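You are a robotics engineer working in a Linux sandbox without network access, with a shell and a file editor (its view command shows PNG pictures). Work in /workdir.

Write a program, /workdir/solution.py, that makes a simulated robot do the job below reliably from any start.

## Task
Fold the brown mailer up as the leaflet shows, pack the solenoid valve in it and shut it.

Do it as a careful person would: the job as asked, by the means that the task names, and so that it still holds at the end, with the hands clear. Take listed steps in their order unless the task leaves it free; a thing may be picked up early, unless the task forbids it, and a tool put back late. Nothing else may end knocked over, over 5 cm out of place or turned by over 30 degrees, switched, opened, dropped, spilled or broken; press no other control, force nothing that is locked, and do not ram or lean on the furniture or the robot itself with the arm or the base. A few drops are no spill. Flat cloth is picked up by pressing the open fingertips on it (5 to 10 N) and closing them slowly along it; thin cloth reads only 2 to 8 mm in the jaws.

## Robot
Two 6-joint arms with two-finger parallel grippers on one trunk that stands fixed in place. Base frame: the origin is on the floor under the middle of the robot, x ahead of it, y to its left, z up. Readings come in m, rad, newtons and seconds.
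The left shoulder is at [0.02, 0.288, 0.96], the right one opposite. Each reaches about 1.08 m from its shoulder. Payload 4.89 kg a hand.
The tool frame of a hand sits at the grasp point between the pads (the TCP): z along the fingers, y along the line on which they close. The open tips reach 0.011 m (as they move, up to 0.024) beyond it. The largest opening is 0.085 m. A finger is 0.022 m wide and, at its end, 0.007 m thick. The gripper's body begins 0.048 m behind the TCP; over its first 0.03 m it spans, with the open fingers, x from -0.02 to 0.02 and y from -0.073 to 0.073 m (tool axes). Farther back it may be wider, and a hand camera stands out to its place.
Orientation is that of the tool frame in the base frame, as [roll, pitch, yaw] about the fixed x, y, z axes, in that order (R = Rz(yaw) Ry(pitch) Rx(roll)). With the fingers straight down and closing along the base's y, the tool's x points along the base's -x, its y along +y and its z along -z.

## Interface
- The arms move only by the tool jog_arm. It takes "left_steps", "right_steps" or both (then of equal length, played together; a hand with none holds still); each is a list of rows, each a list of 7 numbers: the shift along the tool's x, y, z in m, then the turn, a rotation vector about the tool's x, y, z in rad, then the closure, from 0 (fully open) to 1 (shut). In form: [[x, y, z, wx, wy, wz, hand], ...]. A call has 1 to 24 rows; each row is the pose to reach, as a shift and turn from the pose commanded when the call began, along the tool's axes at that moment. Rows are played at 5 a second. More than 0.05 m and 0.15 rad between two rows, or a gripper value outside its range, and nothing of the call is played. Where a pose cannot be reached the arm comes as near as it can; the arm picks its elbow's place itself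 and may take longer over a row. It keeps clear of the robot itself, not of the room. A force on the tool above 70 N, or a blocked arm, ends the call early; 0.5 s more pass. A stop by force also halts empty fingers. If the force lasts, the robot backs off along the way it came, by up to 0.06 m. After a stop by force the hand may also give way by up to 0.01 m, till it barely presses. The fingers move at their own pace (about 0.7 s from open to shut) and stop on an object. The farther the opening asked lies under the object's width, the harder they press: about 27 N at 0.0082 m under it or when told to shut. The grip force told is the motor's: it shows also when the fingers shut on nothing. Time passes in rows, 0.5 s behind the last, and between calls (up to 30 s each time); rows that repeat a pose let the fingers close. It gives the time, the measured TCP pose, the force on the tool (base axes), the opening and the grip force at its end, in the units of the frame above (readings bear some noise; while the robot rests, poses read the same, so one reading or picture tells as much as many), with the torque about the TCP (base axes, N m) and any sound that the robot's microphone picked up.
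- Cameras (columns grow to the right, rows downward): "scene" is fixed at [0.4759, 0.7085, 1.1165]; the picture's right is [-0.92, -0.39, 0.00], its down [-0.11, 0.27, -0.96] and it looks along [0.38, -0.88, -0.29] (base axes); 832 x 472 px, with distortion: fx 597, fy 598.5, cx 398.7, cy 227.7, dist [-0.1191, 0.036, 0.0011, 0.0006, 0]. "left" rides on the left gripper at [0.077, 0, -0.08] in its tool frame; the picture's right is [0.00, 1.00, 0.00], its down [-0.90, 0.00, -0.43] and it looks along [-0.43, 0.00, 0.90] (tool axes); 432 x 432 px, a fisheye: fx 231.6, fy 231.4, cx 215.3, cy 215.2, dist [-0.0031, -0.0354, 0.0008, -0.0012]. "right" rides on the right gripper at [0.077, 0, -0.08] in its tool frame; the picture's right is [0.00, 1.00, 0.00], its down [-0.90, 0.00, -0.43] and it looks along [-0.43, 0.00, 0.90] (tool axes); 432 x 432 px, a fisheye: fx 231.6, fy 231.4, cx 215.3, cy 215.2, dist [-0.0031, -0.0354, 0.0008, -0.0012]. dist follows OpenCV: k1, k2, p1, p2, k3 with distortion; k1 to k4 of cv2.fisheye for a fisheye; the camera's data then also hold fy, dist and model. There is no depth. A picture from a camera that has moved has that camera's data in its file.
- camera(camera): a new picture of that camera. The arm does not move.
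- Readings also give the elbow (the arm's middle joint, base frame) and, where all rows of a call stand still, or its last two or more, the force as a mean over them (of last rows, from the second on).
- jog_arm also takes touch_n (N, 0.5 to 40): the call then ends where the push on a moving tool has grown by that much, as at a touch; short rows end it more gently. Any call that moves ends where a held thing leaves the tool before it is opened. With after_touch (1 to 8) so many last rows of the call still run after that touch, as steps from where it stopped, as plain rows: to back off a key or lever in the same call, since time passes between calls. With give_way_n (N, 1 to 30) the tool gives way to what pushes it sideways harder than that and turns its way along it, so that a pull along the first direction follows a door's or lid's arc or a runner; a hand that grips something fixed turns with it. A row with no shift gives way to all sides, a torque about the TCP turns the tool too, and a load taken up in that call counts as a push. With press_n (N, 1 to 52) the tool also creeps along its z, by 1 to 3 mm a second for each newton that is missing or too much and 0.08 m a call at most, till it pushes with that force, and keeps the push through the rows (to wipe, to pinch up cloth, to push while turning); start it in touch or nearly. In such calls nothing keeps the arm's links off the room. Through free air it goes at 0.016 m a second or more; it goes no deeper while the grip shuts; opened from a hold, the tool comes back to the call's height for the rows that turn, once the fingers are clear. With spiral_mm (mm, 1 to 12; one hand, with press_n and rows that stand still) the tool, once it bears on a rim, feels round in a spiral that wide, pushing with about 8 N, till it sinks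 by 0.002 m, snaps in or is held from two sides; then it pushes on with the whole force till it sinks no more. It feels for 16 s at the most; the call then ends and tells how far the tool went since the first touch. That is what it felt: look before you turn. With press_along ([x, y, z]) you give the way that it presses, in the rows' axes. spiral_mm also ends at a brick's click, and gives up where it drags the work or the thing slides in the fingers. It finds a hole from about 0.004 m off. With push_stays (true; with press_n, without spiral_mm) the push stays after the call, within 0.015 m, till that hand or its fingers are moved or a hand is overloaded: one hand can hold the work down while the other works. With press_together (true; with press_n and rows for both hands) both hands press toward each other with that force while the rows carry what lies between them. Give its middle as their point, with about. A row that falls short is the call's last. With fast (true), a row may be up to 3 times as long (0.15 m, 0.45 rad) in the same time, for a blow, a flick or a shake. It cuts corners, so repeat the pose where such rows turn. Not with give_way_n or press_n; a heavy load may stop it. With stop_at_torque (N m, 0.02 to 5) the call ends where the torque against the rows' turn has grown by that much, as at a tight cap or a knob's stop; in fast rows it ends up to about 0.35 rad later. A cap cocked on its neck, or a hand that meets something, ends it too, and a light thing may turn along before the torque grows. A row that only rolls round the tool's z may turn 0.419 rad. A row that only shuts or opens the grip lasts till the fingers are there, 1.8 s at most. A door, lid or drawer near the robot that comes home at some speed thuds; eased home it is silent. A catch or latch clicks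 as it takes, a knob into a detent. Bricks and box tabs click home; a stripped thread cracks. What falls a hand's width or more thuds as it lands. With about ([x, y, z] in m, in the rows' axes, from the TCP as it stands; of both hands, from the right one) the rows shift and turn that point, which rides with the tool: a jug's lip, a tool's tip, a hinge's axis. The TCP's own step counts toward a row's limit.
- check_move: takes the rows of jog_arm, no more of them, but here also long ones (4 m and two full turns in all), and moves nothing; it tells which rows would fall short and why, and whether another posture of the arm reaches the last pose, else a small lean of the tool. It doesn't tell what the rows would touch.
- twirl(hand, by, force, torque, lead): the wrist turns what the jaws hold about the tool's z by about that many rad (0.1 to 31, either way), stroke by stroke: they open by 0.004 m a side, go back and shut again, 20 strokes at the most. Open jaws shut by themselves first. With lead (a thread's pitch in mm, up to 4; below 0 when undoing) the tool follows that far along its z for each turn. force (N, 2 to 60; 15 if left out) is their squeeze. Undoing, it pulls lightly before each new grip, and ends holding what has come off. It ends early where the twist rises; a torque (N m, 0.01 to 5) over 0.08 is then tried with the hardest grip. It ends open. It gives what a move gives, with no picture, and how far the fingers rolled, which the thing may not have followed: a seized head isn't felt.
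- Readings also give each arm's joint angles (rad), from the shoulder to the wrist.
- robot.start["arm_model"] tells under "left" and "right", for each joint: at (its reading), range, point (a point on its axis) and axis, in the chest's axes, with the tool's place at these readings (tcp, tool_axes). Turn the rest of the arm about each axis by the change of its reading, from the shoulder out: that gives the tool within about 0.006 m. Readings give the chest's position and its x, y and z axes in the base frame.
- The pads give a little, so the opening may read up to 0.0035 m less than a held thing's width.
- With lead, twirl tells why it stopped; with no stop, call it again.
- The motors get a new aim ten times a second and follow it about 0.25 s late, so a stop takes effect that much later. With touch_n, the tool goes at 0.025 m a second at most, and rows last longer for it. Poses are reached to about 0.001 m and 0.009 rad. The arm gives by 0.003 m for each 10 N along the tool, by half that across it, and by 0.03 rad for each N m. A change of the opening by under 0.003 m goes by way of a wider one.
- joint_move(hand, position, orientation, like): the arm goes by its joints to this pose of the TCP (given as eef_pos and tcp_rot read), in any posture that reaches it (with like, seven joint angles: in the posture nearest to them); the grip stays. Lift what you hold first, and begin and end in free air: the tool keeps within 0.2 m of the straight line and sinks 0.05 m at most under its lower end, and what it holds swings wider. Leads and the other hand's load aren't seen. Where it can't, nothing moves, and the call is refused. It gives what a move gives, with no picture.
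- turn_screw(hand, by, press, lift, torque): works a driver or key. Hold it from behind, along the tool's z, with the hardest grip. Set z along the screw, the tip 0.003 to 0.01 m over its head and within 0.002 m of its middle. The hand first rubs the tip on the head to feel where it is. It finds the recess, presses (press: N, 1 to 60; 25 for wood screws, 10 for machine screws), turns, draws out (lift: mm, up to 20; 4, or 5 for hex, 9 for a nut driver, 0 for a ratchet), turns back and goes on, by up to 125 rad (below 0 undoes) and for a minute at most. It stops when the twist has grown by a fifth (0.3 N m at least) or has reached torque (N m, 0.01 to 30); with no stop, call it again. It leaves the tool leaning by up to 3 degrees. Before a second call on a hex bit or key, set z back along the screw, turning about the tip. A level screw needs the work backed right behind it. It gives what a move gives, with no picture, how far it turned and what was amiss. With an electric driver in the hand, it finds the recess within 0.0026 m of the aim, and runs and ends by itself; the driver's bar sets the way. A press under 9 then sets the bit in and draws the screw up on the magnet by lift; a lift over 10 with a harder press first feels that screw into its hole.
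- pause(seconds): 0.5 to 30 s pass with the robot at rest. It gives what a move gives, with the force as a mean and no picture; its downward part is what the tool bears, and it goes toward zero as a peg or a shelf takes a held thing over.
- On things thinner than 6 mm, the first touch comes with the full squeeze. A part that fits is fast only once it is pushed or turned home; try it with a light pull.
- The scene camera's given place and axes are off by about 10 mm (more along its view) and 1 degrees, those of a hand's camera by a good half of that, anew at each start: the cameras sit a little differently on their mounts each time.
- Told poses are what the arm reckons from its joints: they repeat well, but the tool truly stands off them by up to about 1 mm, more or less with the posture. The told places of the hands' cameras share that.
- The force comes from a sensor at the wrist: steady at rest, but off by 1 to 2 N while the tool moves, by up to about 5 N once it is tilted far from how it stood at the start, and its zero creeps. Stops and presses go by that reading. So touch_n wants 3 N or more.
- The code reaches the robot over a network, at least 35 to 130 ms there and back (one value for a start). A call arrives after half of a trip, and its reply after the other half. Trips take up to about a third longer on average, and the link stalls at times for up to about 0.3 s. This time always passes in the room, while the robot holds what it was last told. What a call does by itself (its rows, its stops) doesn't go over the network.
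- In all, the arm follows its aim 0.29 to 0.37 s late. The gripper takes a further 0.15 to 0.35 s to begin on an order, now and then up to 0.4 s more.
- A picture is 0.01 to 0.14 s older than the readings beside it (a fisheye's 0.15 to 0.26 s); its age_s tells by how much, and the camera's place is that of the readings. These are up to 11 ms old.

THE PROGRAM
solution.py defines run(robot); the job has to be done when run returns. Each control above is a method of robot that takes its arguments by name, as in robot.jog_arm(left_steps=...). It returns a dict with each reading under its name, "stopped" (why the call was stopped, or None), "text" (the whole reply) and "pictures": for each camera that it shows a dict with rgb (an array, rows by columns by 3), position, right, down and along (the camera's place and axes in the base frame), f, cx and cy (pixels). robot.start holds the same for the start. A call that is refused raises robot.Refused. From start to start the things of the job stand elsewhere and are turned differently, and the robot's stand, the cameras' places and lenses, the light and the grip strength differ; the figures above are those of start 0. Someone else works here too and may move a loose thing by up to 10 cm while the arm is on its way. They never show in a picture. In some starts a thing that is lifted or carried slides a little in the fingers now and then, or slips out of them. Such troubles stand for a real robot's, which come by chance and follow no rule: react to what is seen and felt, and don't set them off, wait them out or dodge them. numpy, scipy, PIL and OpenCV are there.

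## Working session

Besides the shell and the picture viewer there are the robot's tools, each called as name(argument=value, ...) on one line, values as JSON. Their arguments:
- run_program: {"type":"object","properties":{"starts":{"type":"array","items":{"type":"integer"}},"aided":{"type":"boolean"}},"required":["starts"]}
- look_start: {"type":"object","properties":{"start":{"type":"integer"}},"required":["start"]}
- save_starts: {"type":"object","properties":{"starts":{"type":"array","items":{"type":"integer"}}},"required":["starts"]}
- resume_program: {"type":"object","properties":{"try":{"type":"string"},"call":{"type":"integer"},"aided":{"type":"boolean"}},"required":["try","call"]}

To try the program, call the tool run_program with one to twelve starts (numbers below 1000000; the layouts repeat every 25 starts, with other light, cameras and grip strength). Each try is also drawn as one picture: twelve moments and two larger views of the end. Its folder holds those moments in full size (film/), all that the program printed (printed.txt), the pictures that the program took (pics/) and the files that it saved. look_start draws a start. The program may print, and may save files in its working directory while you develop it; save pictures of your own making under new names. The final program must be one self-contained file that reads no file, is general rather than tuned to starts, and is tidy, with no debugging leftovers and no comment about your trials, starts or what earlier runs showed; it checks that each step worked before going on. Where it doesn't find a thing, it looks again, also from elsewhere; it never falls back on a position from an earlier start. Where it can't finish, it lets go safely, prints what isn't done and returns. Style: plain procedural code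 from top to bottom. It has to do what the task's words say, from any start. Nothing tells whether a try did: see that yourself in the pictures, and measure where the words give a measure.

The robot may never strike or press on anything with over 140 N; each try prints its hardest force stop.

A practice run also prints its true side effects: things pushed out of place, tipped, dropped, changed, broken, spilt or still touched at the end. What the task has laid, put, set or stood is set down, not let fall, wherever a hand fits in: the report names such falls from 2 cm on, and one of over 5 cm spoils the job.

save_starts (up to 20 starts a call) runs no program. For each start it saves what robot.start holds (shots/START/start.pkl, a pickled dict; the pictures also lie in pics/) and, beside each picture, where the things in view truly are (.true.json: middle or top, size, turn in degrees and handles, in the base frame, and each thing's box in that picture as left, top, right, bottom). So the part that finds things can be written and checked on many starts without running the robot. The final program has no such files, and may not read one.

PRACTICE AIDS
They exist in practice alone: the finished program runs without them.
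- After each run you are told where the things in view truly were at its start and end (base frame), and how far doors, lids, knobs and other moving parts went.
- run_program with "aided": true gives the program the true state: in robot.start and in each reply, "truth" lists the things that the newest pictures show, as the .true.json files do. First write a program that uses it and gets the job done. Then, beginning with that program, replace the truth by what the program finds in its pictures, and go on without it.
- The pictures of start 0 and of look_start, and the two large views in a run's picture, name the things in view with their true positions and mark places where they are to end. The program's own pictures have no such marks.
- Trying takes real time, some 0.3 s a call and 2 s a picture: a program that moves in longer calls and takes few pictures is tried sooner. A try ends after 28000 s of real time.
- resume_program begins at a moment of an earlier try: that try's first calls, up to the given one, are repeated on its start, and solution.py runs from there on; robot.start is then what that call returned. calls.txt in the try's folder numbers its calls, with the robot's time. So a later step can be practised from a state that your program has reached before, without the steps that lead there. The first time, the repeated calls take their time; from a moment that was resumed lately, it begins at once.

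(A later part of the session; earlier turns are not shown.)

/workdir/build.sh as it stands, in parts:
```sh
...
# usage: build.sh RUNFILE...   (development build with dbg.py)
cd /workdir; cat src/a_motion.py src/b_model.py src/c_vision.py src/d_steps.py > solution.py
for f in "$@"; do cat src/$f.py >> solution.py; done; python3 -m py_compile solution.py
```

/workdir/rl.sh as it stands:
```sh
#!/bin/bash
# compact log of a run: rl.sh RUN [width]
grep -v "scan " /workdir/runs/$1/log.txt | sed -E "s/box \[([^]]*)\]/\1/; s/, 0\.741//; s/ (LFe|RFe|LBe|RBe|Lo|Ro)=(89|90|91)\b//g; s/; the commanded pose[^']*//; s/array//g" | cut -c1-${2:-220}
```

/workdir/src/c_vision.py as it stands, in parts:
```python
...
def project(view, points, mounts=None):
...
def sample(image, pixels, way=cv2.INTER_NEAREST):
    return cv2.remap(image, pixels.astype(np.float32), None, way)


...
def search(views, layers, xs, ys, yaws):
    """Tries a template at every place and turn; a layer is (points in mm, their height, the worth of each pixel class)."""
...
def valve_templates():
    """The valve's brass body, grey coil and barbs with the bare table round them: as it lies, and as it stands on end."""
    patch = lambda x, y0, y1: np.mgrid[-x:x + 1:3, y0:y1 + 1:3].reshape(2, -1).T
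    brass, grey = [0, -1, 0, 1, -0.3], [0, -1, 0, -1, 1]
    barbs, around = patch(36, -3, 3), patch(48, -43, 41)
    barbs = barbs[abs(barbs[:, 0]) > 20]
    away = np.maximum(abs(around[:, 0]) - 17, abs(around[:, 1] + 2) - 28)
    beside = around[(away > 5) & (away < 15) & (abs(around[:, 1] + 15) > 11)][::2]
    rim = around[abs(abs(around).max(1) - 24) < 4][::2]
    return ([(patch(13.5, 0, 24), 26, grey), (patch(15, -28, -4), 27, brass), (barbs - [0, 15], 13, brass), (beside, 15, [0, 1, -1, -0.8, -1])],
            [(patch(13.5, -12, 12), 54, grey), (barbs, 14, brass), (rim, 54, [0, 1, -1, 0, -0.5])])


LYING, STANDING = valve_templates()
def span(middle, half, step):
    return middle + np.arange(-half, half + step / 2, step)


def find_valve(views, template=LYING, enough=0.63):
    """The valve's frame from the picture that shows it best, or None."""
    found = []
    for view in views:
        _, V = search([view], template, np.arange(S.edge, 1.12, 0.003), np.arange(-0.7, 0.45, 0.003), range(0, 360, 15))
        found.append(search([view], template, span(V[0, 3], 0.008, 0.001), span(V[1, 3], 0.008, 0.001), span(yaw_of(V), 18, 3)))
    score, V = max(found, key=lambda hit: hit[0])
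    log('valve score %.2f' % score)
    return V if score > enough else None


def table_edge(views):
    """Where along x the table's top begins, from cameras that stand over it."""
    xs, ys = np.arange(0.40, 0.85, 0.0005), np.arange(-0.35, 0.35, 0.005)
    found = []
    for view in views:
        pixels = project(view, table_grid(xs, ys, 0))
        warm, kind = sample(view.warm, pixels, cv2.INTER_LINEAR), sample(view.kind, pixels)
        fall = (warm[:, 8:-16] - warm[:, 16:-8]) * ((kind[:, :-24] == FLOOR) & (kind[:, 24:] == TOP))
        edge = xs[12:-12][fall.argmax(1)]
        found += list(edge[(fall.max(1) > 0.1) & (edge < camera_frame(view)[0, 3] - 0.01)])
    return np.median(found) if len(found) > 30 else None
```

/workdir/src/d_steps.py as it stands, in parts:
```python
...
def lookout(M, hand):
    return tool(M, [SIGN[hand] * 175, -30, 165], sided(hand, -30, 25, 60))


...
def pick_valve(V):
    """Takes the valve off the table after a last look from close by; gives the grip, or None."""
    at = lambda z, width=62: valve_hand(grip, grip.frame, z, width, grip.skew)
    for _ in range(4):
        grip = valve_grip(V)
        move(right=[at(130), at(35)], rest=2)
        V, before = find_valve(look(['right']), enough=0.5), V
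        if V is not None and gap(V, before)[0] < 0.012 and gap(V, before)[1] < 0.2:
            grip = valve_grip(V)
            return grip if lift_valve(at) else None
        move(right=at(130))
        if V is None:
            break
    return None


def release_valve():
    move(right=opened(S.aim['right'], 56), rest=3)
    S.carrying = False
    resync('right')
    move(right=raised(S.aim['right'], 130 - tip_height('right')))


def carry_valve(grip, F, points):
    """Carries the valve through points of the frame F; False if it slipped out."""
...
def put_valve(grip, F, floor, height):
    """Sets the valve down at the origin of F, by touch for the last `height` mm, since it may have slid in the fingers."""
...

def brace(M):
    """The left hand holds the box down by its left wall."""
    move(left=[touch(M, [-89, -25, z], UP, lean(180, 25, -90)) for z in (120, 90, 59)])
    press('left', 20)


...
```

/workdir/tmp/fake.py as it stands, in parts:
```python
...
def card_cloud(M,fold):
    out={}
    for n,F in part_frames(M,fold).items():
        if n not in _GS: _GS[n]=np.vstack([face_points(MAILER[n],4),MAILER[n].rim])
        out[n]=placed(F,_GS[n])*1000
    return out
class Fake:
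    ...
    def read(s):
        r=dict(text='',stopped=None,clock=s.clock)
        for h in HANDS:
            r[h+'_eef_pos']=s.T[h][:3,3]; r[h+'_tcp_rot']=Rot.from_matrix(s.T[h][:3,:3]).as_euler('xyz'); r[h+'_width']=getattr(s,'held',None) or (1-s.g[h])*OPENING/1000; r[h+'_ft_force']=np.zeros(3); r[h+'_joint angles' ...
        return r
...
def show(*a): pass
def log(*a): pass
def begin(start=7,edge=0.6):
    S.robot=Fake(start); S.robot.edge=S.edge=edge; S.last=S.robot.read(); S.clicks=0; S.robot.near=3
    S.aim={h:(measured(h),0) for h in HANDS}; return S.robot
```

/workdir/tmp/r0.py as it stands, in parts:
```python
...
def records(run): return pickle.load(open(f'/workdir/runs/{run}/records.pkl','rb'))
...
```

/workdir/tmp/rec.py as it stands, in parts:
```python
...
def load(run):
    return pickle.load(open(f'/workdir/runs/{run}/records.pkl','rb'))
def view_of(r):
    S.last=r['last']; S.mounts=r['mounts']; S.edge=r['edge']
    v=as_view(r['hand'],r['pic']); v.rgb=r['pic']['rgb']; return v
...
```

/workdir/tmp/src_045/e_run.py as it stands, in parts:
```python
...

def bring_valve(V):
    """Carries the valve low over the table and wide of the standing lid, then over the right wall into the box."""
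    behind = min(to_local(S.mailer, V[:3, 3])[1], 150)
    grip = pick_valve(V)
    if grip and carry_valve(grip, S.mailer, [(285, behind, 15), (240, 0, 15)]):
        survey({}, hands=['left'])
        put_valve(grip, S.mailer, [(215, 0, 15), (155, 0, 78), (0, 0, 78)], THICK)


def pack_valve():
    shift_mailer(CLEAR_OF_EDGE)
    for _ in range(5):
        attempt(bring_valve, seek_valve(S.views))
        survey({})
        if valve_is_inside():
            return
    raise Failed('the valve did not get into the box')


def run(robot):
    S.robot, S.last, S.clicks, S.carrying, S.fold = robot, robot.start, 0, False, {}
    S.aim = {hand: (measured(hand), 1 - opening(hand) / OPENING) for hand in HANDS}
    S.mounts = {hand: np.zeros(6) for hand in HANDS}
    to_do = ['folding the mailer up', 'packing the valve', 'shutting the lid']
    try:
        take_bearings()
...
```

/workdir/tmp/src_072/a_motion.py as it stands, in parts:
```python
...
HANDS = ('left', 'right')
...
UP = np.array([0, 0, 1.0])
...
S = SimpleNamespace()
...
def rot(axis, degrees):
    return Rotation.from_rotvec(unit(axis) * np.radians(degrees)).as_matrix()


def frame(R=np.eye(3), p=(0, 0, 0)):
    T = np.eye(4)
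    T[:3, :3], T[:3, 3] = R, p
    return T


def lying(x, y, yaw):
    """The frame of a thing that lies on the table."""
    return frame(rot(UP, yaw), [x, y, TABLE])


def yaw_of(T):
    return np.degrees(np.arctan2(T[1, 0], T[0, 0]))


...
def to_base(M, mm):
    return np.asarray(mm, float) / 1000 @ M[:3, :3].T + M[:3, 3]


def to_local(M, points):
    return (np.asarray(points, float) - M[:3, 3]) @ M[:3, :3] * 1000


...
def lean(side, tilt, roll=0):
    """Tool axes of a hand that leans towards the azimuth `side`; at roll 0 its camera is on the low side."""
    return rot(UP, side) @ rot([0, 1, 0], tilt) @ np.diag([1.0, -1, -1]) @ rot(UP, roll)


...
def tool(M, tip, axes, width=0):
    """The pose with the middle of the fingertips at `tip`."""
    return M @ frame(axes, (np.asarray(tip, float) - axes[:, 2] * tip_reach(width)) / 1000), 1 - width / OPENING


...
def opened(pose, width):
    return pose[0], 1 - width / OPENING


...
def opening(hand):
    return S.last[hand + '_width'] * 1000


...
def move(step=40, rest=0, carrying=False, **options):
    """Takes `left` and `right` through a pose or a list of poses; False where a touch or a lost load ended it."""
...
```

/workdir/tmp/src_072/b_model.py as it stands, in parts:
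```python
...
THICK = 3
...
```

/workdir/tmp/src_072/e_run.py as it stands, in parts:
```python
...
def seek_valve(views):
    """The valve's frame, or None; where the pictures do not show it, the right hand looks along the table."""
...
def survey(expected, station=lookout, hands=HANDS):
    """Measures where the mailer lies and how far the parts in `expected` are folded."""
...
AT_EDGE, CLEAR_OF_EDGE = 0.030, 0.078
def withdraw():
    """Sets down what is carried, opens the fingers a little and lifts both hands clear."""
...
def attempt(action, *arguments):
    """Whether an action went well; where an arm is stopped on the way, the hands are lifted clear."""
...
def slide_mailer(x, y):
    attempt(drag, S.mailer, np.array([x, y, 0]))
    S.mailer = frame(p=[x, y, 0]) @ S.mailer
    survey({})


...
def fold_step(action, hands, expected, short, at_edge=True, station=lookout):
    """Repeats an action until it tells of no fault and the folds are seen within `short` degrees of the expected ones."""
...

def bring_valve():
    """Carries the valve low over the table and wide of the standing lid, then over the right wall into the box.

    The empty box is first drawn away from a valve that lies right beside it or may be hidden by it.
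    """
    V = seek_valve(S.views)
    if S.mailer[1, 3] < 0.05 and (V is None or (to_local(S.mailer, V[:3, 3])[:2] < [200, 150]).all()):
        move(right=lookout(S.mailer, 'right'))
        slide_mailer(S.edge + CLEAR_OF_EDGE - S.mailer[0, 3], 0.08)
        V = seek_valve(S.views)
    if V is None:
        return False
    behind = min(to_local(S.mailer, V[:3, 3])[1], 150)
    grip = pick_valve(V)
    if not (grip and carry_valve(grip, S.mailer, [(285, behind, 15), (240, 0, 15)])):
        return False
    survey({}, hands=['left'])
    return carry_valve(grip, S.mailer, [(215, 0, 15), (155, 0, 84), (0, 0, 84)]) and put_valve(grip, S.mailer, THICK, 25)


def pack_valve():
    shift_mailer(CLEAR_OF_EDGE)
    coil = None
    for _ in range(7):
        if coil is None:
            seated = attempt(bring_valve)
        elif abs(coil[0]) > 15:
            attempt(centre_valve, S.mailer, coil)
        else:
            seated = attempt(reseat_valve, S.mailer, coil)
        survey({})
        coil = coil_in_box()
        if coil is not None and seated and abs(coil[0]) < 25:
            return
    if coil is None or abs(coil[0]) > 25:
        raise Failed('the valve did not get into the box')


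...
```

```bash
cd /workdir && python3 - <<'EOF'
p='src/c_vision.py'; s=open(p).read()
old=s[s.index('def find_valve'):s.index('def table_edge')]
new='''def find_valve(views, template=LYING, enough=0.63):
    """The valve's frame from the picture that shows it best, or None; a dark coil tells it from the leaflet's drawings."""
    coil, height, _ = template[0]
    best = None
    for view in views:
        _, V = search([view], template, np.arange(S.edge, 1.08, 0.003), np.arange(-0.7, 0.45, 0.003), range(0, 360, 15))
        score, V = search([view], template, span(V[0, 3], 0.008, 0.001), span(V[1, 3], 0.008, 0.001), span(yaw_of(V), 18, 3))
        shade = np.percentile(sample(view.bright, project(view, to_base(V, np.insert(coil, 2, height, 1)[None]))), 25)
        log('valve score %.2f shade %.0f' % (score, shade))
        if score > enough and shade < 100:
            enough, best = score, V
    return best


'''
s=s.replace(old,new)
s=s.replace('''"""The valve's brass body, grey coil and barbs''','''"""The valve's grey coil, brass body and barbs''')
open(p,'w').write(s)

p='src/d_steps.py'; s=open(p).read()
s=s.replace('''def brace(M):''','''def lay_valve_flat(V, F):
    """Takes a valve that has landed on end by its coil and tips it down at the origin of F."""
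    G = V if V[:2, 1] @ [1, 0.6] > 0 else V @ frame(rot(UP, 180))
    at = lambda T, z, tilt, width=0: opened(tool(T, [0, 5, z], lean(-90, tilt), 30), width)
    move(right=[at(G, 150, 45, 62), at(G, 70, 45, 62)], rest=2)
    if move(right=at(G, 36, 45, 62), touch_n=10):
        move(right=at(G, 36, 45), rest=4, carrying=True)
        S.carrying = 24 < opening('right') < 38
        show('gripped', F)
        if S.carrying and move(right=[at(G, 50, 45), at(F, 50, 45), at(F, 45, 0), at(F, 30, -38)], carrying=True):
            move(right=at(F, 11, -38), touch_n=10, carrying=True)
            show('set down', F)
    release_valve()


def brace(M):''')
open(p,'w').write(s)

p='src/e_run.py'; s=open(p).read()
s=s.replace('''    if V is None:
        return False
    behind''','''    if V is None:
        V = find_valve(S.views, STANDING)
        if V is not None:
            lay_valve_flat(V, S.mailer @ frame(p=[0.27, 0.03, 0]))
        return False
    behind''')
s=s.replace('''    The empty box is first drawn away from a valve that lies right beside it or may be hidden by it.
''','''    The empty box is first drawn away from a valve that lies right beside it or may be hidden by it;
    a valve that stands on end is laid down for the next attempt.
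''')
open(p,'w').write(s)
EOF
cat > tmp/c9.py <<'EOF'
exec(open('/workdir/tmp/fake.py').read())
for edge in(0.564,0.67):
  for yaw in(0,30,58,90,120,150):
    R=begin(7,edge); R.held=0.03; M=lying(edge+0.085,0.07,-90); R.label=f'{edge} {yaw}'
    R.card=card_cloud(M,{'back wall':88,'front wall':88,**{h+' '+n:90 for h in HANDS for n in('front ear','back ear','outer wall','wall top','inner wall')}})
    move(left=lookout(M,'left'),right=tool(lying(0.74,-0.18,-90),[0,0,260],lean(-90,10),62))
    lay_valve_flat(lying(*to_base(M,[195,-10,0])[:2],yaw),M@frame(p=[0.27,0.03,0]))
    move(right=lookout(M,'right'))
EOF
timeout 500 python3 tmp/c9.py; cat <<'EOF' | ./res.py 071_start29 203
survey({})
pack_valve()
show('touched', S.mailer)
for hand in HANDS:
    fold_step(fold_wing, [hand], {hand + ' wing': 93}, 12, at_edge=False)
fold_step(crease_flap, [], {'lid': 24, 'tuck flap': 54}, 14, at_edge=False)
fold_step(shut_lid, [], {'lid': 91, 'tuck flap': 90}, 8, at_edge=False, station=low_lookout)
withdraw()
EOF
sed -n 20,27p runs/071_start29/calls.txt; grep -n "^20[0-5] " runs/071_start29/calls.txt
```

```text
0.67 0 5 lay_valve_flat:337 r UNREACH 526 row23 q[ 0.1  2.   0.  -0.2  1.5  0.1] | r:fore-table -14 row23
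0.67 0 6 lay_valve_flat:338 r UNREACH 763 row0 q[ 0.   2.   0.  -1.2  1.4  0.2] | r:w2-table -15 row0
0.67 0 7 lay_valve_flat:340 release_valve:303 r UNREACH 763 row0 q[ 0.   2.   0.  -1.2  1.5  0.2] | r:w2-table -15 row0
0.67 0 8 lay_valve_flat:340 release_valve:306 r UNREACH 758 row0 q[-0.   2.   0.  -1.2  1.5  0.1] | r:fore-table -14 row2
0.67 0 9  r UNREACH 911 row3 q[-0.   2.   0.  -1.2  1.2  0.1] | r:fore-table -14 row0
0.67 30 6 lay_valve_flat:337 r UNREACH 526 row2 q[ 0.1  2.   0.  -0.2  1.5  0.1] | r:fore-table -14 row2
0.67 30 7 lay_valve_flat:338 r UNREACH 763 row0 q[ 0.   2.   0.  -1.2  1.4  0.2] | r:w2-table -15 row0
0.67 30 8 lay_valve_flat:340 release_valve:303 r UNREACH 763 row0 q[ 0.   2.   0.  -1.2  1.5  0.2] | r:w2-table -15 row0
0.67 30 9 lay_valve_flat:340 release_valve:306 r UNREACH 758 row0 q[-0.   2.   0.  -1.2  1.5  0.1] | r:fore-table -14 row2
0.67 30 10  r UNREACH 911 row3 q[-0.   2.   0.  -1.2  1.2  0.1] | r:fore-table -14 row0
0.67 58 5 lay_valve_flat:337 r UNREACH 526 row15 q[ 0.1  2.   0.  -0.2  1.5  0.1] | r:fore-table -14 row15
0.67 58 6 lay_valve_flat:338 r UNREACH 763 row0 q[ 0.   2.   0.  -1.2  1.4  0.2] | r:w2-table -15 row0
0.67 58 7 lay_valve_flat:340 release_valve:303 r UNREACH 763 row0 q[ 0.   2.   0.  -1.2  1.5  0.2] | r:w2-table -15 row0
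0.67 58 8 lay_valve_flat:340 release_valve:306 r UNREACH 758 row0 q[-0.   2.   0.  -1.2  1.5  0.1] | r:fore-table -14 row2
0.67 58 9  r UNREACH 911 row3 q[-0.   2.   0.  -1.2  1.2  0.1] | r:fore-table -14 row0
0.67 90 5 lay_valve_flat:337 r UNREACH 526 row14 q[ 0.1  2.   0.  -0.2  1.5  0.1] | r:fore-table -14 row14
0.67 90 6 lay_valve_flat:338 r UNREACH 763 row0 q[ 0.   2.   0.  -1.2  1.4  0.2] | r:w2-table -15 row0
0.67 90 7 lay_valve_flat:340 release_valve:303 r UNREACH 763 row0 q[ 0.   2.   0.  -1.2  1.5  0.2] | r:w2-table -15 row0
0.67 90 8 lay_valve_flat:340 release_valve:306 r UNREACH 758 row0 q[-0.   2.   0.  -1.2  1.5  0.1] | r:fore-table -14 row2
0.67 90 9  r UNREACH 911 row3 q[-0.   2.   0.  -1.2  1.2  0.1] | r:fore-table -14 row0
0.67 120 5 lay_valve_flat:337 r UNREACH 526 row15 q[ 0.1  2.   0.  -0.2  1.5  0.1] | r:fore-table -14 row15
0.67 120 6 lay_valve_flat:338 r UNREACH 763 row0 q[ 0.   2.   0.  -1.2  1.4  0.2] | r:w2-table -15 row0
0.67 120 7 lay_valve_flat:340 release_valve:303 r UNREACH 763 row0 q[ 0.   2.   0.  -1.2  1.5  0.2] | r:w2-table -15 row0
0.67 120 8 lay_valve_flat:340 release_valve:306 r UNREACH 758 row0 q[-0.   2.   0.  -1.2  1.5  0.1] | r:fore-table -14 row2
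0.67 120 9  r UNREACH 911 row3 q[-0.   2.   0.  -1.2  1.2  0.1] | r:fore-table -14 row0
0.67 150 5 lay_valve_flat:337 r UNREACH 526 row19 q[ 0.1  2.   0.  -0.2  1.5  0.1] | r:fore-table -14 row19
0.67 150 6 lay_valve_flat:338 r UNREACH 763 row0 q[ 0.   2.   0.  -1.2  1.4  0.2] | r:w2-table -15 row0
0.67 150 7 lay_valve_flat:340 release_valve:303 r UNREACH 763 row0 q[ 0.   2.   0.  -1.2  1.5  0.2] | r:w2-table -15 row0
0.67 150 8 lay_valve_flat:340 release_valve:306 r UNREACH 758 row0 q[-0.   2.   0.  -1.2  1.5  0.1] | r:fore-table -14 row2
0.67 150 9  r UNREACH 911 row3 q[-0.   2.   0.  -1.2  1.2  0.1] | r:fore-table -14 row0
20 27.9 s jog_arm
21 27.9 s camera
22 28.1 s camera
23 30.8 s jog_arm
24 32.3 s jog_arm
25 34.6 s jog_arm
26 36.1 s jog_arm
27 38.1 s jog_arm
200:200 364.6 s jog_arm
201:201 366.1 s jog_arm
202:202 366.2 s camera
203:203 366.3 s camera
204:204 368.3 s jog_arm
205:205 368.4 s camera
```

```bash
cd /workdir && cat > tmp/c9.py <<'EOF'
exec(open('/workdir/tmp/fake.py').read())
for turn,X,Y in((50,0.33,0),(70,0.35,0)):
 for edge in(0.564,0.67):
  for yaw in(30,120):
    R=begin(7,edge); R.held=0.03; R.near=25; M=lying(edge+0.09,0.07,-90); R.label=f'{turn} {edge} {yaw}'
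    move(left=lookout(M,'left'),right=tool(lying(0.74,-0.18,-90),[0,0,260],lean(-90,10),62))
    R.card=card_cloud(M,{'back wall':88,'front wall':88,**{h+' '+n:90 for h in HANDS for n in('front ear','back ear','outer wall','wall top','inner wall')}})
    lay_valve_flat(lying(*to_base(M,[195,-10,0])[:2],yaw),M@frame(rot(UP,turn),[X,Y,0]))
    print(R.label,np.round(R.q['right'],2))
    move(right=lookout(M,'right'))
EOF
timeout 550 python3 tmp/c9.py | cut -c1-200
```

```text
50 0.564 30 [ 0.21  0.77  1.16  1.37  1.96 -0.55]
50 0.564 120 [ 0.21  0.77  1.16  1.37  1.96 -0.55]
50 0.67 30 [ 0.19  1.07  0.59  1.12  1.97 -0.57]
50 0.67 120 [ 0.19  1.07  0.59  1.12  1.97 -0.57]
70 0.564 30 [ 0.24  0.66  1.37  1.62  2.11 -0.87]
70 0.564 120 [ 0.24  0.66  1.37  1.62  2.11 -0.87]
70 0.67 30 [ 0.21  0.9   0.94  1.45  2.12 -0.9 ]
70 0.67 120 [ 0.21  0.9   0.94  1.45  2.12 -0.9 ]
```

```bash
cd /workdir && sed -i 's/lay_valve_flat(V, S.mailer @ frame(p=\[0.27, 0.03, 0\]))/lay_valve_flat(V, S.mailer @ frame(rot(UP, 70), [0.35, 0.01, 0]))/' src/e_run.py && grep -n "lay_valve_flat" src/*.py && ./build.sh e_run r dbg
```

```text
src/d_steps.py:328:def lay_valve_flat(V, F):
src/e_run.py:207:            lay_valve_flat(V, S.mailer @ frame(rot(UP, 70), [0.35, 0.01, 0]))
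```

resume_program(try="071_start29", call=203, aided=true)

```text
start 29: the program ran to its end; ended at 584 s after 114 calls; force stops 0; side effects: none; picture: runs/073_start29/film.png
truly, at the start (base frame, m): brown mailer middle [0.789, -0.03, 0.741], turned 35.0 degrees; solenoid valve middle [0.903, -0.323, 0.753], turned 88.0 degrees; brown mailer inside top [0.787, -0.027, 0.743], turned 35.0 degrees; brown mailer tuck flap middle [0.655, 0.165, 0.741], turned to -0.0 degrees (shut 90.0, open 0.0); brown mailer lid middle [0.698, 0.103, 0.741], turned to -0.0 degrees (shut 90.0, open 0.0); brown mailer left lid wing middle [0.613, 0.046, 0.741], turned to 0.0 degrees (shut 90.0, open 0.0); brown mailer right lid wing middle [0.781, 0.161, 0.741], turned to 0.0 degrees (shut 90.0, open 0.0); brown mailer back wall middle [0.743, 0.037, 0.741], turned to -0.0 degrees (shut 90.0, open 0.0); brown mailer left back ear middle [0.651, -0.029, 0.741], turned to 0.0 degrees (shut 90.0, open 0.0); brown mailer right back ear middle [0.838, 0.1, 0.741], turned to 0.0 degrees (shut 90.0, open 0.0); brown mailer left inner wall middle [0.639, -0.134, 0.741], turned to 0.0 degrees (shut 90.0, open 0.0); brown mailer left front ear middle [0.741, -0.161, 0.741], turned to -0.0 degrees (shut 90.0, open 0.0); brown mailer left wall top middle [0.664, -0.116, 0.741], turned to 0.0 degrees (shut 90.0, open 0.0); brown mailer left outer wall middle [0.69, -0.099, 0.741], turned to -0.0 degrees (shut 90.0, open 0.0); brown mailer right outer wall middle [0.889, 0.038, 0.741], turned to -0.0 degrees (shut 90.0, open 0.0); brown mailer right wall top middle [0.915, 0.056, 0.741], turned to 0.0 degrees (shut 90.0, open 0.0)
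truly, at the end (base frame, m): brown mailer left wall top middle [0.713, 0.159, 0.796], turned to 94.2 degrees (shut 90.0, open 0.0); brown mailer right wall top middle [0.718, -0.022, 0.796], turned to 93.6 degrees (shut 90.0, open 0.0); brown mailer left outer wall middle [0.713, 0.162, 0.769], turned to 89.5 degrees (shut 90.0, open 0.0); brown mailer right outer wall middle [0.718, -0.025, 0.769], turned to 89.5 degrees (shut 90.0, open 0.0); brown mailer right lid wing middle [0.718, -0.012, 0.774], turned to 95.5 degrees (shut 90.0, open 0.0); brown mailer left inner wall middle [0.713, 0.155, 0.769], turned to 85.1 degrees (shut 90.0, open 0.0); brown mailer right inner wall middle [0.718, -0.018, 0.769], turned to 85.6 degrees (shut 90.0, open 0.0); brown mailer lid middle [0.716, 0.068, 0.794], turned to 91.1 degrees (shut 90.0, open 0.0); brown mailer front wall middle [0.661, 0.067, 0.769], turned to 88.1 degrees (shut 90.0, open 0.0); brown mailer tuck flap middle [0.664, 0.067, 0.768], turned to 88.4 degrees (shut 90.0, open 0.0)
truly, parts that move: brown mailer tuck flap turns from 90 (shut) to 0 (open) degrees: -0 at the start, -1.4 to 109.3 on the way, 88.4 at the end; brown mailer lid turns from 90 (shut) to 0 (open) degrees: -0 at the start, -8.1 to 91.2 on the way, 91.1 at the end; brown mailer left lid wing turns from 90 (shut) to 0 (open) degrees: 0 at the start, 0 to 163.9 on the way, 94.9 at the end; brown mailer right lid wing turns from 90 (shut) to 0 (open) degrees: 0 at the start, -0.8 to 164.9 on the way, 95.5 at the end; brown mailer back wall turns from 90 (shut) to 0 (open) degrees: -0 at the start, -0 to 91.4 on the way, 91.4 at the end; brown mailer left back ear turns from 90 (shut) to 0 (open) degrees: 0 at the start, 0 to 89.4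 on the way, 89.4 at the end; brown mailer right back ear turns from 90 (shut) to 0 (open) degrees: 0 at the start, 0 to 89.5 on the way, 89.5 at the end; brown mailer left inner wall turns from 90 (shut) to 0 (open) degrees: 0 at the start, 0 to 85.1 on the way, 85.1 at the end
finished
```

```bash
cd /workdir && ./rl.sh 073_start29 240 | grep -E "VALVE|valve|coil|!|flap|shut" | sed -E 's/ F=[^V|]*//' | head -40
```

```text
valve score 0.33 shade 87
valve score 0.46 shade 58
valve score 0.62 shade 54
valve score 0.57 shade 155
valve score 0.55 shade 63
valve score 0.54 shade 133
valve score 0.33 shade 88
valve score 0.49 shade 60
valve score 0.51 shade 52
valve score 0.56 shade 200
valve score 0.55 shade 44
valve score 0.55 shade 133
valve score 0.23 shade 69
valve score 0.83 shade 60
[237 412s] gripped: 0.717, 0.068 y-90VALVE [-79.0, 118.0, 30.0] t90 | r -73,116,36.0 F-1,-0,1 w30
[240 420s] set down: 0.717, 0.068 y-90VALVE [1.0, -2.0, 16.0] t173 | r 1,5,10.5 F1,1,-1 w30
coil area 0 
valve score 0.33 shade 87
valve score 0.91 shade 58
valve score 0.93 shade 59
[260 452s] set down: 0.717, 0.068 y-90VALVE [-1.0, -2.0, 16.0] t178 | r 0,10,8.9 F1,-1,2 w34
coil area 747 [ 0. 12. 28.]
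[268 463s] touched: 0.717, 0.068 y-90 Lt=94 Li=85 Rt=94 Ri=85 VALVE [-0.0, -1.0, 17.0] t178
[290 519s] flap pinched: 0.712, 0.068 y-89| l -90,-25,57.1 F-0,-5,20 w0
[292 525s] flap: 0.715, 0.068 y-89| l -89,-24,57.0 F0,-1,19 w0
[308 563s] shut: 0.716, 0.068 y-89VALVE [-0.0, -9.0, 17.0] t178 | l 0,64,42.9 F0,-0,-0 w0 | r -0,-34,56.0 F1,3,11 w45
```

```bash
cd /workdir && cat > tmp/c10.py <<'EOF'
exec(open('/workdir/tmp/rec.py').read())
import glob, os
from multiprocessing import Pool
cv2.setNumThreads(1)
sc=[]
def log(*a): sc.append(a[0].split())
def job(run):
    out=[]
    for i,r in enumerate(load(run)):
        w=r['last'][r['hand']+'_width']
        if not (r['edge'] and w<0.01 and (r['hand']=='right' and len(r['fold'])>=6 or 'right inner wall' in r['fold']) and 'left wing' not in r['fold']): continue
        v=view_of(r); find_valve([v],STANDING,0.7)
        t=[o for o in r['truth'] or [] if o['name']=='solenoid valve']
        out.append((float(sc[-1][2]),float(sc[-1][4]),bool(t) and 60<t[0]['tilt']<120,run,r['call'],r['hand']))
    return out
runs=[os.path.basename(d) for p in('045','046','047','048','050','057','071','073') for d in glob.glob(f'/workdir/runs/{p}_start*') if os.path.exists(d+'/records.pkl')]
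with Pool(2) as p: res=sum(p.map(job,runs),[])
F=sorted([r for r in res if not r[2]],reverse=True); print(len(F),F[:8])
print('standing',sorted(r[0] for r in res if r[2] and r[5]=='right'))
EOF
time timeout 570 python3 tmp/c10.py
```

```text
450 [(0.61, 56.0, False, '048_start29', 249, 'right'), (0.59, 84.0, False, '045_start0', 99, 'right'), (0.59, 59.0, False, '050_start100', 156, 'right'), (0.58, 84.0, False, '045_start0', 133, 'right'), (0.58, 70.0, False, '045_start12', 102, 'right'), (0.58, 63.0, False, '050_start100', 99, 'right'), (0.58, 63.0, False, '048_start29', 256, 'right'), (0.58, 63.0, False, '045_start12', 159, 'right')]
standing [0.77, 0.78, 0.81, 0.82, 0.82, 0.83, 0.83, 0.83, 0.83, 0.84, 0.85, 0.86]
real	0m37.684s
user	1m8.279s
sys	0m5.486s
```

```bash
cd /workdir && python3 - <<'EOF'
p='src/e_run.py'; s=open(p).read()
old=s[s.index('def bring_valve'):s.index('def pack_valve')]
new='''def bring_valve(V):
    """Carries the valve low over the table and wide of the standing lid, then over the right wall into the box."""
    behind = min(to_local(S.mailer, V[:3, 3])[1], 150)
    grip = pick_valve(V)
    if not (grip and carry_valve(grip, S.mailer, [(285, behind, 15), (240, 0, 15)])):
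        return False
    survey({}, hands=['left'])
    return carry_valve(grip, S.mailer, [(215, 0, 15), (155, 0, 84), (0, 0, 84)]) and put_valve(grip, S.mailer, THICK, 25)


def fetch_valve():
    """Brings the valve; where it is close by the box or stands on end, this go only puts that right."""
    standing = find_valve(S.views, STANDING, 0.7)
    V = seek_valve(S.views) if standing is None else standing
    if S.mailer[1, 3] < 0.05 and (V is None or (to_local(S.mailer, V[:3, 3])[:2] < [200, 150]).all()):
        move(right=lookout(S.mailer, 'right'))
        slide_mailer(S.edge + CLEAR_OF_EDGE - S.mailer[0, 3], 0.08)
    elif standing is not None:
        lay_valve_flat(V, S.mailer @ frame(rot(UP, 70), [0.35, 0.01, 0]))
    elif V is not None:
        return bring_valve(V)
    return False


'''
s=s.replace(old,new).replace("seated = attempt(bring_valve)","seated = attempt(fetch_valve)").replace('''    for _ in range(7):
        if coil is None:''','''    for _ in range(9):
        if coil is None:''')
open(p,'w').write(s)
EOF
(echo "XS = [135, 120]"; cat tmp/droptest.txt) | ./res.py 046_start29 181
```

```text
(no output)
```

resume_program(try="046_start29", call=181, aided=true)

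```text
start 29: the program ran to its end; ended at 558 s after 155 calls; force stops 0; side effects: none; picture: runs/074_start29/film.png
truly, at the start (base frame, m): brown mailer middle [0.789, -0.03, 0.741], turned 35.0 degrees; solenoid valve middle [0.903, -0.323, 0.753], turned 88.0 degrees; brown mailer inside top [0.787, -0.027, 0.743], turned 35.0 degrees; brown mailer tuck flap middle [0.655, 0.165, 0.741], turned to -0.0 degrees (shut 90.0, open 0.0); brown mailer lid middle [0.698, 0.103, 0.741], turned to -0.0 degrees (shut 90.0, open 0.0); brown mailer left lid wing middle [0.613, 0.046, 0.741], turned to 0.0 degrees (shut 90.0, open 0.0); brown mailer right lid wing middle [0.781, 0.161, 0.741], turned to 0.0 degrees (shut 90.0, open 0.0); brown mailer back wall middle [0.743, 0.037, 0.741], turned to -0.0 degrees (shut 90.0, open 0.0); brown mailer left back ear middle [0.651, -0.029, 0.741], turned to 0.0 degrees (shut 90.0, open 0.0); brown mailer right back ear middle [0.838, 0.1, 0.741], turned to 0.0 degrees (shut 90.0, open 0.0); brown mailer left inner wall middle [0.639, -0.134, 0.741], turned to 0.0 degrees (shut 90.0, open 0.0); brown mailer left front ear middle [0.741, -0.161, 0.741], turned to -0.0 degrees (shut 90.0, open 0.0); brown mailer left wall top middle [0.664, -0.116, 0.741], turned to 0.0 degrees (shut 90.0, open 0.0); brown mailer left outer wall middle [0.69, -0.099, 0.741], turned to -0.0 degrees (shut 90.0, open 0.0); brown mailer right outer wall middle [0.889, 0.038, 0.741], turned to -0.0 degrees (shut 90.0, open 0.0); brown mailer right wall top middle [0.915, 0.056, 0.741], turned to 0.0 degrees (shut 90.0, open 0.0)
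truly, at the end (base frame, m): brown mailer middle [0.72, 0.106, 0.741], turned -89.0 degrees; solenoid valve middle [0.721, 0.106, 0.757], turned 89.0 degrees; brown mailer inside top [0.724, 0.107, 0.743], turned -89.0 degrees; brown mailer right lid wing middle [0.784, 0.006, 0.85], turned to -0.8 degrees (shut 90.0, open 0.0); brown mailer left lid wing middle [0.779, 0.21, 0.85], turned to 1.2 degrees (shut 90.0, open 0.0); brown mailer right wall top middle [0.722, 0.016, 0.796], turned to 93.7 degrees (shut 90.0, open 0.0); brown mailer left wall top middle [0.718, 0.197, 0.796], turned to 94.4 degrees (shut 90.0, open 0.0); brown mailer right outer wall middle [0.722, 0.013, 0.769], turned to 89.5 degrees (shut 90.0, open 0.0); brown mailer left outer wall middle [0.718, 0.2, 0.769], turned to 89.5 degrees (shut 90.0, open 0.0); brown mailer right inner wall middle [0.722, 0.02, 0.769], turned to 85.5 degrees (shut 90.0, open 0.0); brown mailer left inner wall middle [0.718, 0.193, 0.769], turned to 84.8 degrees (shut 90.0, open 0.0); brown mailer right back ear middle [0.754, 0.017, 0.769], turned to 89.4 degrees (shut 90.0, open 0.0); brown mailer tuck flap middle [0.786, 0.108, 0.925], turned to 0.8 degrees (shut 90.0, open 0.0); brown mailer lid middle [0.781, 0.108, 0.849], turned to -0.1 degrees (shut 90.0, open 0.0); brown mailer front wall middle [0.665, 0.105, 0.769], turned to 88.5 degrees (shut 90.0, open 0.0); brown mailer back wall middle [0.776, 0.108, 0.769], turned to 86.1 degrees (shut 90.0, open 0.0)
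truly, parts that move: brown mailer tuck flap turns from 90 (shut) to 0 (open) degrees: -0 at the start, -0 to 0.8 on the way, 0.8 at the end; brown mailer lid turns from 90 (shut) to 0 (open) degrees: -0 at the start, -0.1 to 0.1 on the way, -0.1 at the end; brown mailer left lid wing turns from 90 (shut) to 0 (open) degrees: 0 at the start, 0 to 1.2 on the way, 1.2 at the end; brown mailer right lid wing turns from 90 (shut) to 0 (open) degrees: 0 at the start, -0.8 to 0 on the way, -0.8 at the end; brown mailer back wall turns from 90 (shut) to 0 (open) degrees: -0 at the start, -0 to 86.1 on the way, 86.1 at the end; brown mailer left back ear turns from 90 (shut) to 0 (open) degrees: 0 at the start, 0 to 89.4 on the way, 89.4 at the end; brown mailer right back ear turns from 90 (shut) to 0 (open) degrees: 0 at the start, 0 to 89.4 on the way, 89.4 at the end; brown mailer left inner wall turns from 90 (shut) to 0 (open) degrees: 0 at the start, 0 to 84.8 on the way, 84.8 at the end
finished
```

```bash
cd /workdir && ./rl.sh 074_start29 200 | grep -E "##|coil|dragged|!" | sed -E 's/ F=[^V|]*//' | cut -c1-130; python3 final.py && cp solution.py tmp/final_075.py && rm -rf tmp/src_075 && cp -r src tmp/src_075 && md5sum solution.py
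```

```text
## dropped at 135 ([146.0, -4.0, 29.0], 'yaw', -141.0, 'tilt', 90)
## dropped at 135 ([146.0, -4.0, 29.0], 'yaw', -141.0, 'tilt', 90)
coil area 0 
[208 377s] dragged: 0.718, 0.068 y-90| r -92,10,4.4 F5,-1,13 w0
coil area 0 
coil area 0 
coil area 700 [-0. 10. 28.]
## packed ([-2.0, -2.0, 16.0], 'yaw', -92.0, 'tilt', 0)
[270 473s] dragged: 0.715, 0.02 y-90| r 78,-7,4.5 F-4,-1,12 w0
## dropped at 120 ([173.0, 79.0, 14.0], 'yaw', -159.0, 'tilt', 178)
## dropped at 120 ([173.0, 79.0, 14.0], 'yaw', -159.0, 'tilt', 178)
coil area 0 
[303 513s] dragged: 0.72, 0.106 y-89| r -94,-1,4.4 F4,-1,10 w0
coil area 0 
coil area 737 [ 1. 14. 28.]
## packed ([0.0, 1.0, 17.0], 'yaw', 89.0, 'tilt', 178)
unused: set()
1161 lines
ae648210ce805a83db08aa297b8198db  solution.py
```

run_program(starts=[248,249,250,251,252,253,254,255,256,257,258,259])

```text
start 248: the program ran to its end; ended at 514 s after 254 calls; force stops 0; side effects: none; picture: runs/075_start248/film.png
truly, at the start (base frame, m): brown mailer middle [0.789, -0.123, 0.741], turned 32.0 degrees; solenoid valve middle [0.818, -0.279, 0.753], turned 75.0 degrees; brown mailer inside top [0.787, -0.12, 0.743], turned 32.0 degrees; brown mailer tuck flap middle [0.664, 0.079, 0.741], turned to -0.0 degrees (shut 90.0, open 0.0); brown mailer lid middle [0.704, 0.014, 0.741], turned to -0.0 degrees (shut 90.0, open 0.0); brown mailer left lid wing middle [0.617, -0.039, 0.741], turned to 0.0 degrees (shut 90.0, open 0.0); brown mailer right lid wing middle [0.79, 0.068, 0.741], turned to 0.0 degrees (shut 90.0, open 0.0); brown mailer back wall middle [0.746, -0.054, 0.741], turned to -0.0 degrees (shut 90.0, open 0.0); brown mailer left back ear middle [0.65, -0.115, 0.741], turned to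 0.0 degrees (shut 90.0, open 0.0); brown mailer right back ear middle [0.843, 0.005, 0.741], turned to 0.0 degrees (shut 90.0, open 0.0); brown mailer left front ear middle [0.735, -0.251, 0.741], turned to -0.0 degrees (shut 90.0, open 0.0); brown mailer left inner wall middle [0.634, -0.219, 0.741], turned to 0.0 degrees (shut 90.0, open 0.0); brown mailer left wall top middle [0.66, -0.203, 0.741], turned to 0.0 degrees (shut 90.0, open 0.0); brown mailer left outer wall middle [0.686, -0.187, 0.741], turned to -0.0 degrees (shut 90.0, open 0.0); brown mailer right outer wall middle [0.892, -0.059, 0.741], turned to -0.0 degrees (shut 90.0, open 0.0); brown mailer front wall middle [0.832, -0.192, 0.741], turned to 0.0 degrees (shut 90.0, open 0.0)
truly, at the end (base frame, m): brown mailer left wall top middle [0.655, 0.092, 0.797], turned to 90.2 degrees (shut 90.0, open 0.0); brown mailer right wall top middle [0.651, -0.088, 0.797], turned to 88.7 degrees (shut 90.0, open 0.0); brown mailer left outer wall middle [0.655, 0.095, 0.769], turned to 89.5 degrees (shut 90.0, open 0.0); brown mailer right outer wall middle [0.651, -0.092, 0.769], turned to 89.5 degrees (shut 90.0, open 0.0); brown mailer left lid wing middle [0.655, 0.083, 0.774], turned to 93.5 degrees (shut 90.0, open 0.0); brown mailer left inner wall middle [0.655, 0.088, 0.769], turned to 89.0 degrees (shut 90.0, open 0.0); brown mailer right inner wall middle [0.651, -0.085, 0.77], turned to 90.5 degrees (shut 90.0, open 0.0); brown mailer lid middle [0.653, 0.002, 0.794], turned to 91.1 degrees (shut 90.0, open 0.0); brown mailer front wall middle [0.599, 0.003, 0.769], turned to 89.0 degrees (shut 90.0, open 0.0); brown mailer tuck flap middle [0.602, 0.003, 0.768], turned to 88.4 degrees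 (shut 90.0, open 0.0); brown mailer back wall middle [0.706, 0.001, 0.769], turned to 91.4 degrees (shut 90.0, open 0.0)
truly, parts that move: brown mailer tuck flap turns from 90 (shut) to 0 (open) degrees: -0 at the start, -0.8 to 109.4 on the way, 88.4 at the end; brown mailer lid turns from 90 (shut) to 0 (open) degrees: -0 at the start, -9.5 to 91.2 on the way, 91.1 at the end; brown mailer left lid wing turns from 90 (shut) to 0 (open) degrees: 0 at the start, 0 to 162.5 on the way, 93.5 at the end; brown mailer right lid wing turns from 90 (shut) to 0 (open) degrees: 0 at the start, -0.6 to 162.9 on the way, 94.3 at the end; brown mailer back wall turns from 90 (shut) to 0 (open) degrees: -0 at the start, -0.6 to 135.2 on the way, 91.4 at the end; brown mailer left back ear turns from 90 (shut) to 0 (open) degrees: 0 at the start, -1.6 to 153.6 on the way, 89.5 at the end; brown mailer right back ear turns from 90 (shut) to 0 (open) degrees: 0 at the start, -1.6 to 153.5 on the way, 89.5 at the end; brown mailer left front ear turns from 90 (shut) to 0 (open) degrees: -0 at the start, -0.1 to 157.5 on the way, 89.5 at the end
The mailer is folded, packed and shut.

start 249: the program ran to its end; ended at 495 s after 243 calls; force stops 0; side effects: none; picture: runs/075_start249/film.png
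truly, at the start (base frame, m): brown mailer middle [0.729, 0.024, 0.741], turned -108.0 degrees; solenoid valve middle [0.853, -0.187, 0.753], turned -175.0 degrees; brown mailer inside top [0.733, 0.022, 0.743], turned -108.0 degrees; brown mailer right inner wall middle [0.672, -0.15, 0.741], turned to 0.0 degrees (shut 90.0, open 0.0); brown mailer left front ear middle [0.689, 0.156, 0.741], turned to -0.0 degrees (shut 90.0, open 0.0); brown mailer right wall top middle [0.682, -0.121, 0.741], turned to 0.0 degrees (shut 90.0, open 0.0); brown mailer front wall middle [0.652, 0.049, 0.741], turned to 0.0 degrees (shut 90.0, open 0.0); brown mailer right outer wall middle [0.692, -0.091, 0.741], turned to -0.0 degrees (shut 90.0, open 0.0); brown mailer right front ear middle [0.618, -0.059, 0.741], turned to -0.0 degrees (shut 90.0, open 0.0); brown mailer right back ear middle [0.77, -0.109, 0.741], turned to 0.0 degrees (shut 90.0, open 0.0); brown mailer left outer wall middle [0.767, 0.139, 0.741], turned to -0.0 degrees (shut 90.0, open 0.0); brown mailer left wall top middle [0.777, 0.168, 0.741], turned to 0.0 degrees (shut 90.0, open 0.0); brown mailer left inner wall middle [0.786, 0.197, 0.741], turned to 0.0 degrees (shut 90.0, open 0.0); brown mailer right lid wing middle [0.852, -0.124, 0.741], turned to 0.0 degrees (shut 90.0, open 0.0)
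truly, at the end (base frame, m): brown mailer left wall top middle [0.65, 0.091, 0.797], turned to 90.3 degrees (shut 90.0, open 0.0); brown mailer right wall top middle [0.657, -0.089, 0.797], turned to 88.1 degrees (shut 90.0, open 0.0); brown mailer left outer wall middle [0.65, 0.094, 0.769], turned to 89.5 degrees (shut 90.0, open 0.0); brown mailer right outer wall middle [0.657, -0.093, 0.769], turned to 89.5 degrees (shut 90.0, open 0.0); brown mailer left inner wall middle [0.65, 0.087, 0.769], turned to 89.0 degrees (shut 90.0, open 0.0); brown mailer right inner wall middle [0.657, -0.086, 0.77], turned to 91.1 degrees (shut 90.0, open 0.0); brown mailer lid middle [0.654, 0.001, 0.794], turned to 91.1 degrees (shut 90.0, open 0.0); brown mailer front wall middle [0.599, -0.001, 0.769], turned to 89.0 degrees (shut 90.0, open 0.0); brown mailer tuck flap middle [0.602, -0.001, 0.768], turned to 88.4 degrees (shut 90.0, open 0.0); brown mailer back wall middle [0.707, 0.003, 0.769], turned to 91.4 degrees (shut 90.0, open 0.0)
truly, parts that move: brown mailer right inner wall turns from 90 (shut) to 0 (open) degrees: 0 at the start, 0 to 109.7 on the way, 91.1 at the end; brown mailer left front ear turns from 90 (shut) to 0 (open) degrees: -0 at the start, -1.3 to 157.3 on the way, 89.5 at the end; brown mailer right wall top turns from 90 (shut) to 0 (open) degrees: 0 at the start, 0 to 99.3 on the way, 88.1 at the end; brown mailer front wall turns from 90 (shut) to 0 (open) degrees: 0 at the start, -0.9 to 134.9 on the way, 89 at the end; brown mailer right outer wall turns from 90 (shut) to 0 (open) degrees: -0 at the start, -0 to 90.5 on the way, 89.5 at the end; brown mailer right front ear turns from 90 (shut) to 0 (open) degrees: -0 at the start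, -1.3 to 157.8 on the way, 89.5 at the end; brown mailer right back ear turns from 90 (shut) to 0 (open) degrees: 0 at the start, -0.8 to 153.7 on the way, 89.5 at the end; brown mailer left outer wall turns from 90 (shut) to 0 (open) degrees: -0 at the start, -0 to 90.5 on the way, 89.5 at the end
The mailer is folded, packed and shut.

start 250: the program ran to its end; ended at 462 s after 226 calls; force stops 0; side effects: none; picture: runs/075_start250/film.png
truly, at the start (base frame, m): brown mailer middle [0.759, 0.009, 0.741], turned -111.0 degrees; solenoid valve middle [0.726, -0.235, 0.753], turned 26.0 degrees; brown mailer inside top [0.762, 0.008, 0.743], turned -111.0 degrees; brown mailer right inner wall middle [0.693, -0.16, 0.741], turned to 0.0 degrees (shut 90.0, open 0.0); brown mailer left front ear middle [0.725, 0.144, 0.741], turned to -0.0 degrees (shut 90.0, open 0.0); brown mailer right wall top middle [0.704, -0.132, 0.741], turned to 0.0 degrees (shut 90.0, open 0.0); brown mailer right back ear middle [0.792, -0.126, 0.741], turned to 0.0 degrees (shut 90.0, open 0.0); brown mailer right outer wall middle [0.715, -0.103, 0.741], turned to -0.0 degrees (shut 90.0, open 0.0); brown mailer left inner wall middle [0.825, 0.179, 0.741], turned to 0.0 degrees (shut 90.0, open 0.0); brown mailer left wall top middle [0.814, 0.151, 0.741], turned to 0.0 degrees (shut 90.0, open 0.0); brown mailer left outer wall middle [0.803, 0.122, 0.741], turned to -0.0 degrees (shut 90.0, open 0.0); brown mailer front wall middle [0.683, 0.039, 0.741], turned to 0.0 degrees (shut 90.0, open 0.0); brown mailer right lid wing middle [0.873, -0.145, 0.741], turned to 0.0 degrees (shut 90.0, open 0.0); brown mailer right front ear middle [0.643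, -0.067, 0.741], turned to -0.0 degrees (shut 90.0, open 0.0); brown mailer left back ear middle [0.875, 0.086, 0.741], turned to 0.0 degrees (shut 90.0, open 0.0)
truly, at the end (base frame, m): brown mailer right wall top middle [0.662, -0.088, 0.797], turned to 89.0 degrees (shut 90.0, open 0.0); brown mailer left wall top middle [0.654, 0.093, 0.797], turned to 90.0 degrees (shut 90.0, open 0.0); brown mailer right outer wall middle [0.662, -0.091, 0.769], turned to 89.5 degrees (shut 90.0, open 0.0); brown mailer left outer wall middle [0.654, 0.096, 0.769], turned to 89.5 degrees (shut 90.0, open 0.0); brown mailer left lid wing middle [0.655, 0.083, 0.774], turned to 94.1 degrees (shut 90.0, open 0.0); brown mailer right inner wall middle [0.662, -0.084, 0.77], turned to 90.2 degrees (shut 90.0, open 0.0); brown mailer left inner wall middle [0.654, 0.089, 0.77], turned to 89.2 degrees (shut 90.0, open 0.0); brown mailer lid middle [0.658, 0.003, 0.794], turned to 91.1 degrees (shut 90.0, open 0.0); brown mailer front wall middle [0.604, 0.0, 0.769], turned to 89.0 degrees (shut 90.0, open 0.0); brown mailer tuck flap middle [0.607, 0.0, 0.768], turned to 88.4 degrees (shut 90.0, open 0.0); brown mailer back wall middle [0.711, 0.005, 0.769], turned to 91.4 degrees (shut 90.0, open 0.0)
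truly, parts that move: brown mailer right inner wall turns from 90 (shut) to 0 (open) degrees: 0 at the start, 0 to 103.3 on the way, 90.2 at the end; brown mailer left front ear turns from 90 (shut) to 0 (open) degrees: -0 at the start, -0 to 157.3 on the way, 89.5 at the end; brown mailer right wall top turns from 90 (shut) to 0 (open) degrees: 0 at the start, 0 to 99.2 on the way, 89 at the end; brown mailer right back ear turns from 90 (shut) to 0 (open) degrees: 0 at the start, -1.3 to 153.5 on the way, 89.5 at the end; brown mailer right outer wall turns from 90 (shut) to 0 (open) degrees: -0 at the start, -0 to 90.5 on the way, 89.5 at the end; brown mailer left inner wall turns from 90 (shut) to 0 (open) degrees: 0 at the start, 0 to 108.4 on the way, 89.2 at the end; brown mailer left wall top turns from 90 (shut) to 0 (open) degrees: 0 at the start, 0 to 99.2 on the way, 90 at the end; brown mailer left outer wall turns from 90 (shut) to 0 (open) degrees: -0 at the start, -0 to 90.5 on the way, 89.5 at the end
The mailer is folded, packed and shut.

start 251: the program ran to its end; ended at 447 s after 214 calls; force stops 0; side effects: none; picture: runs/075_start251/film.png
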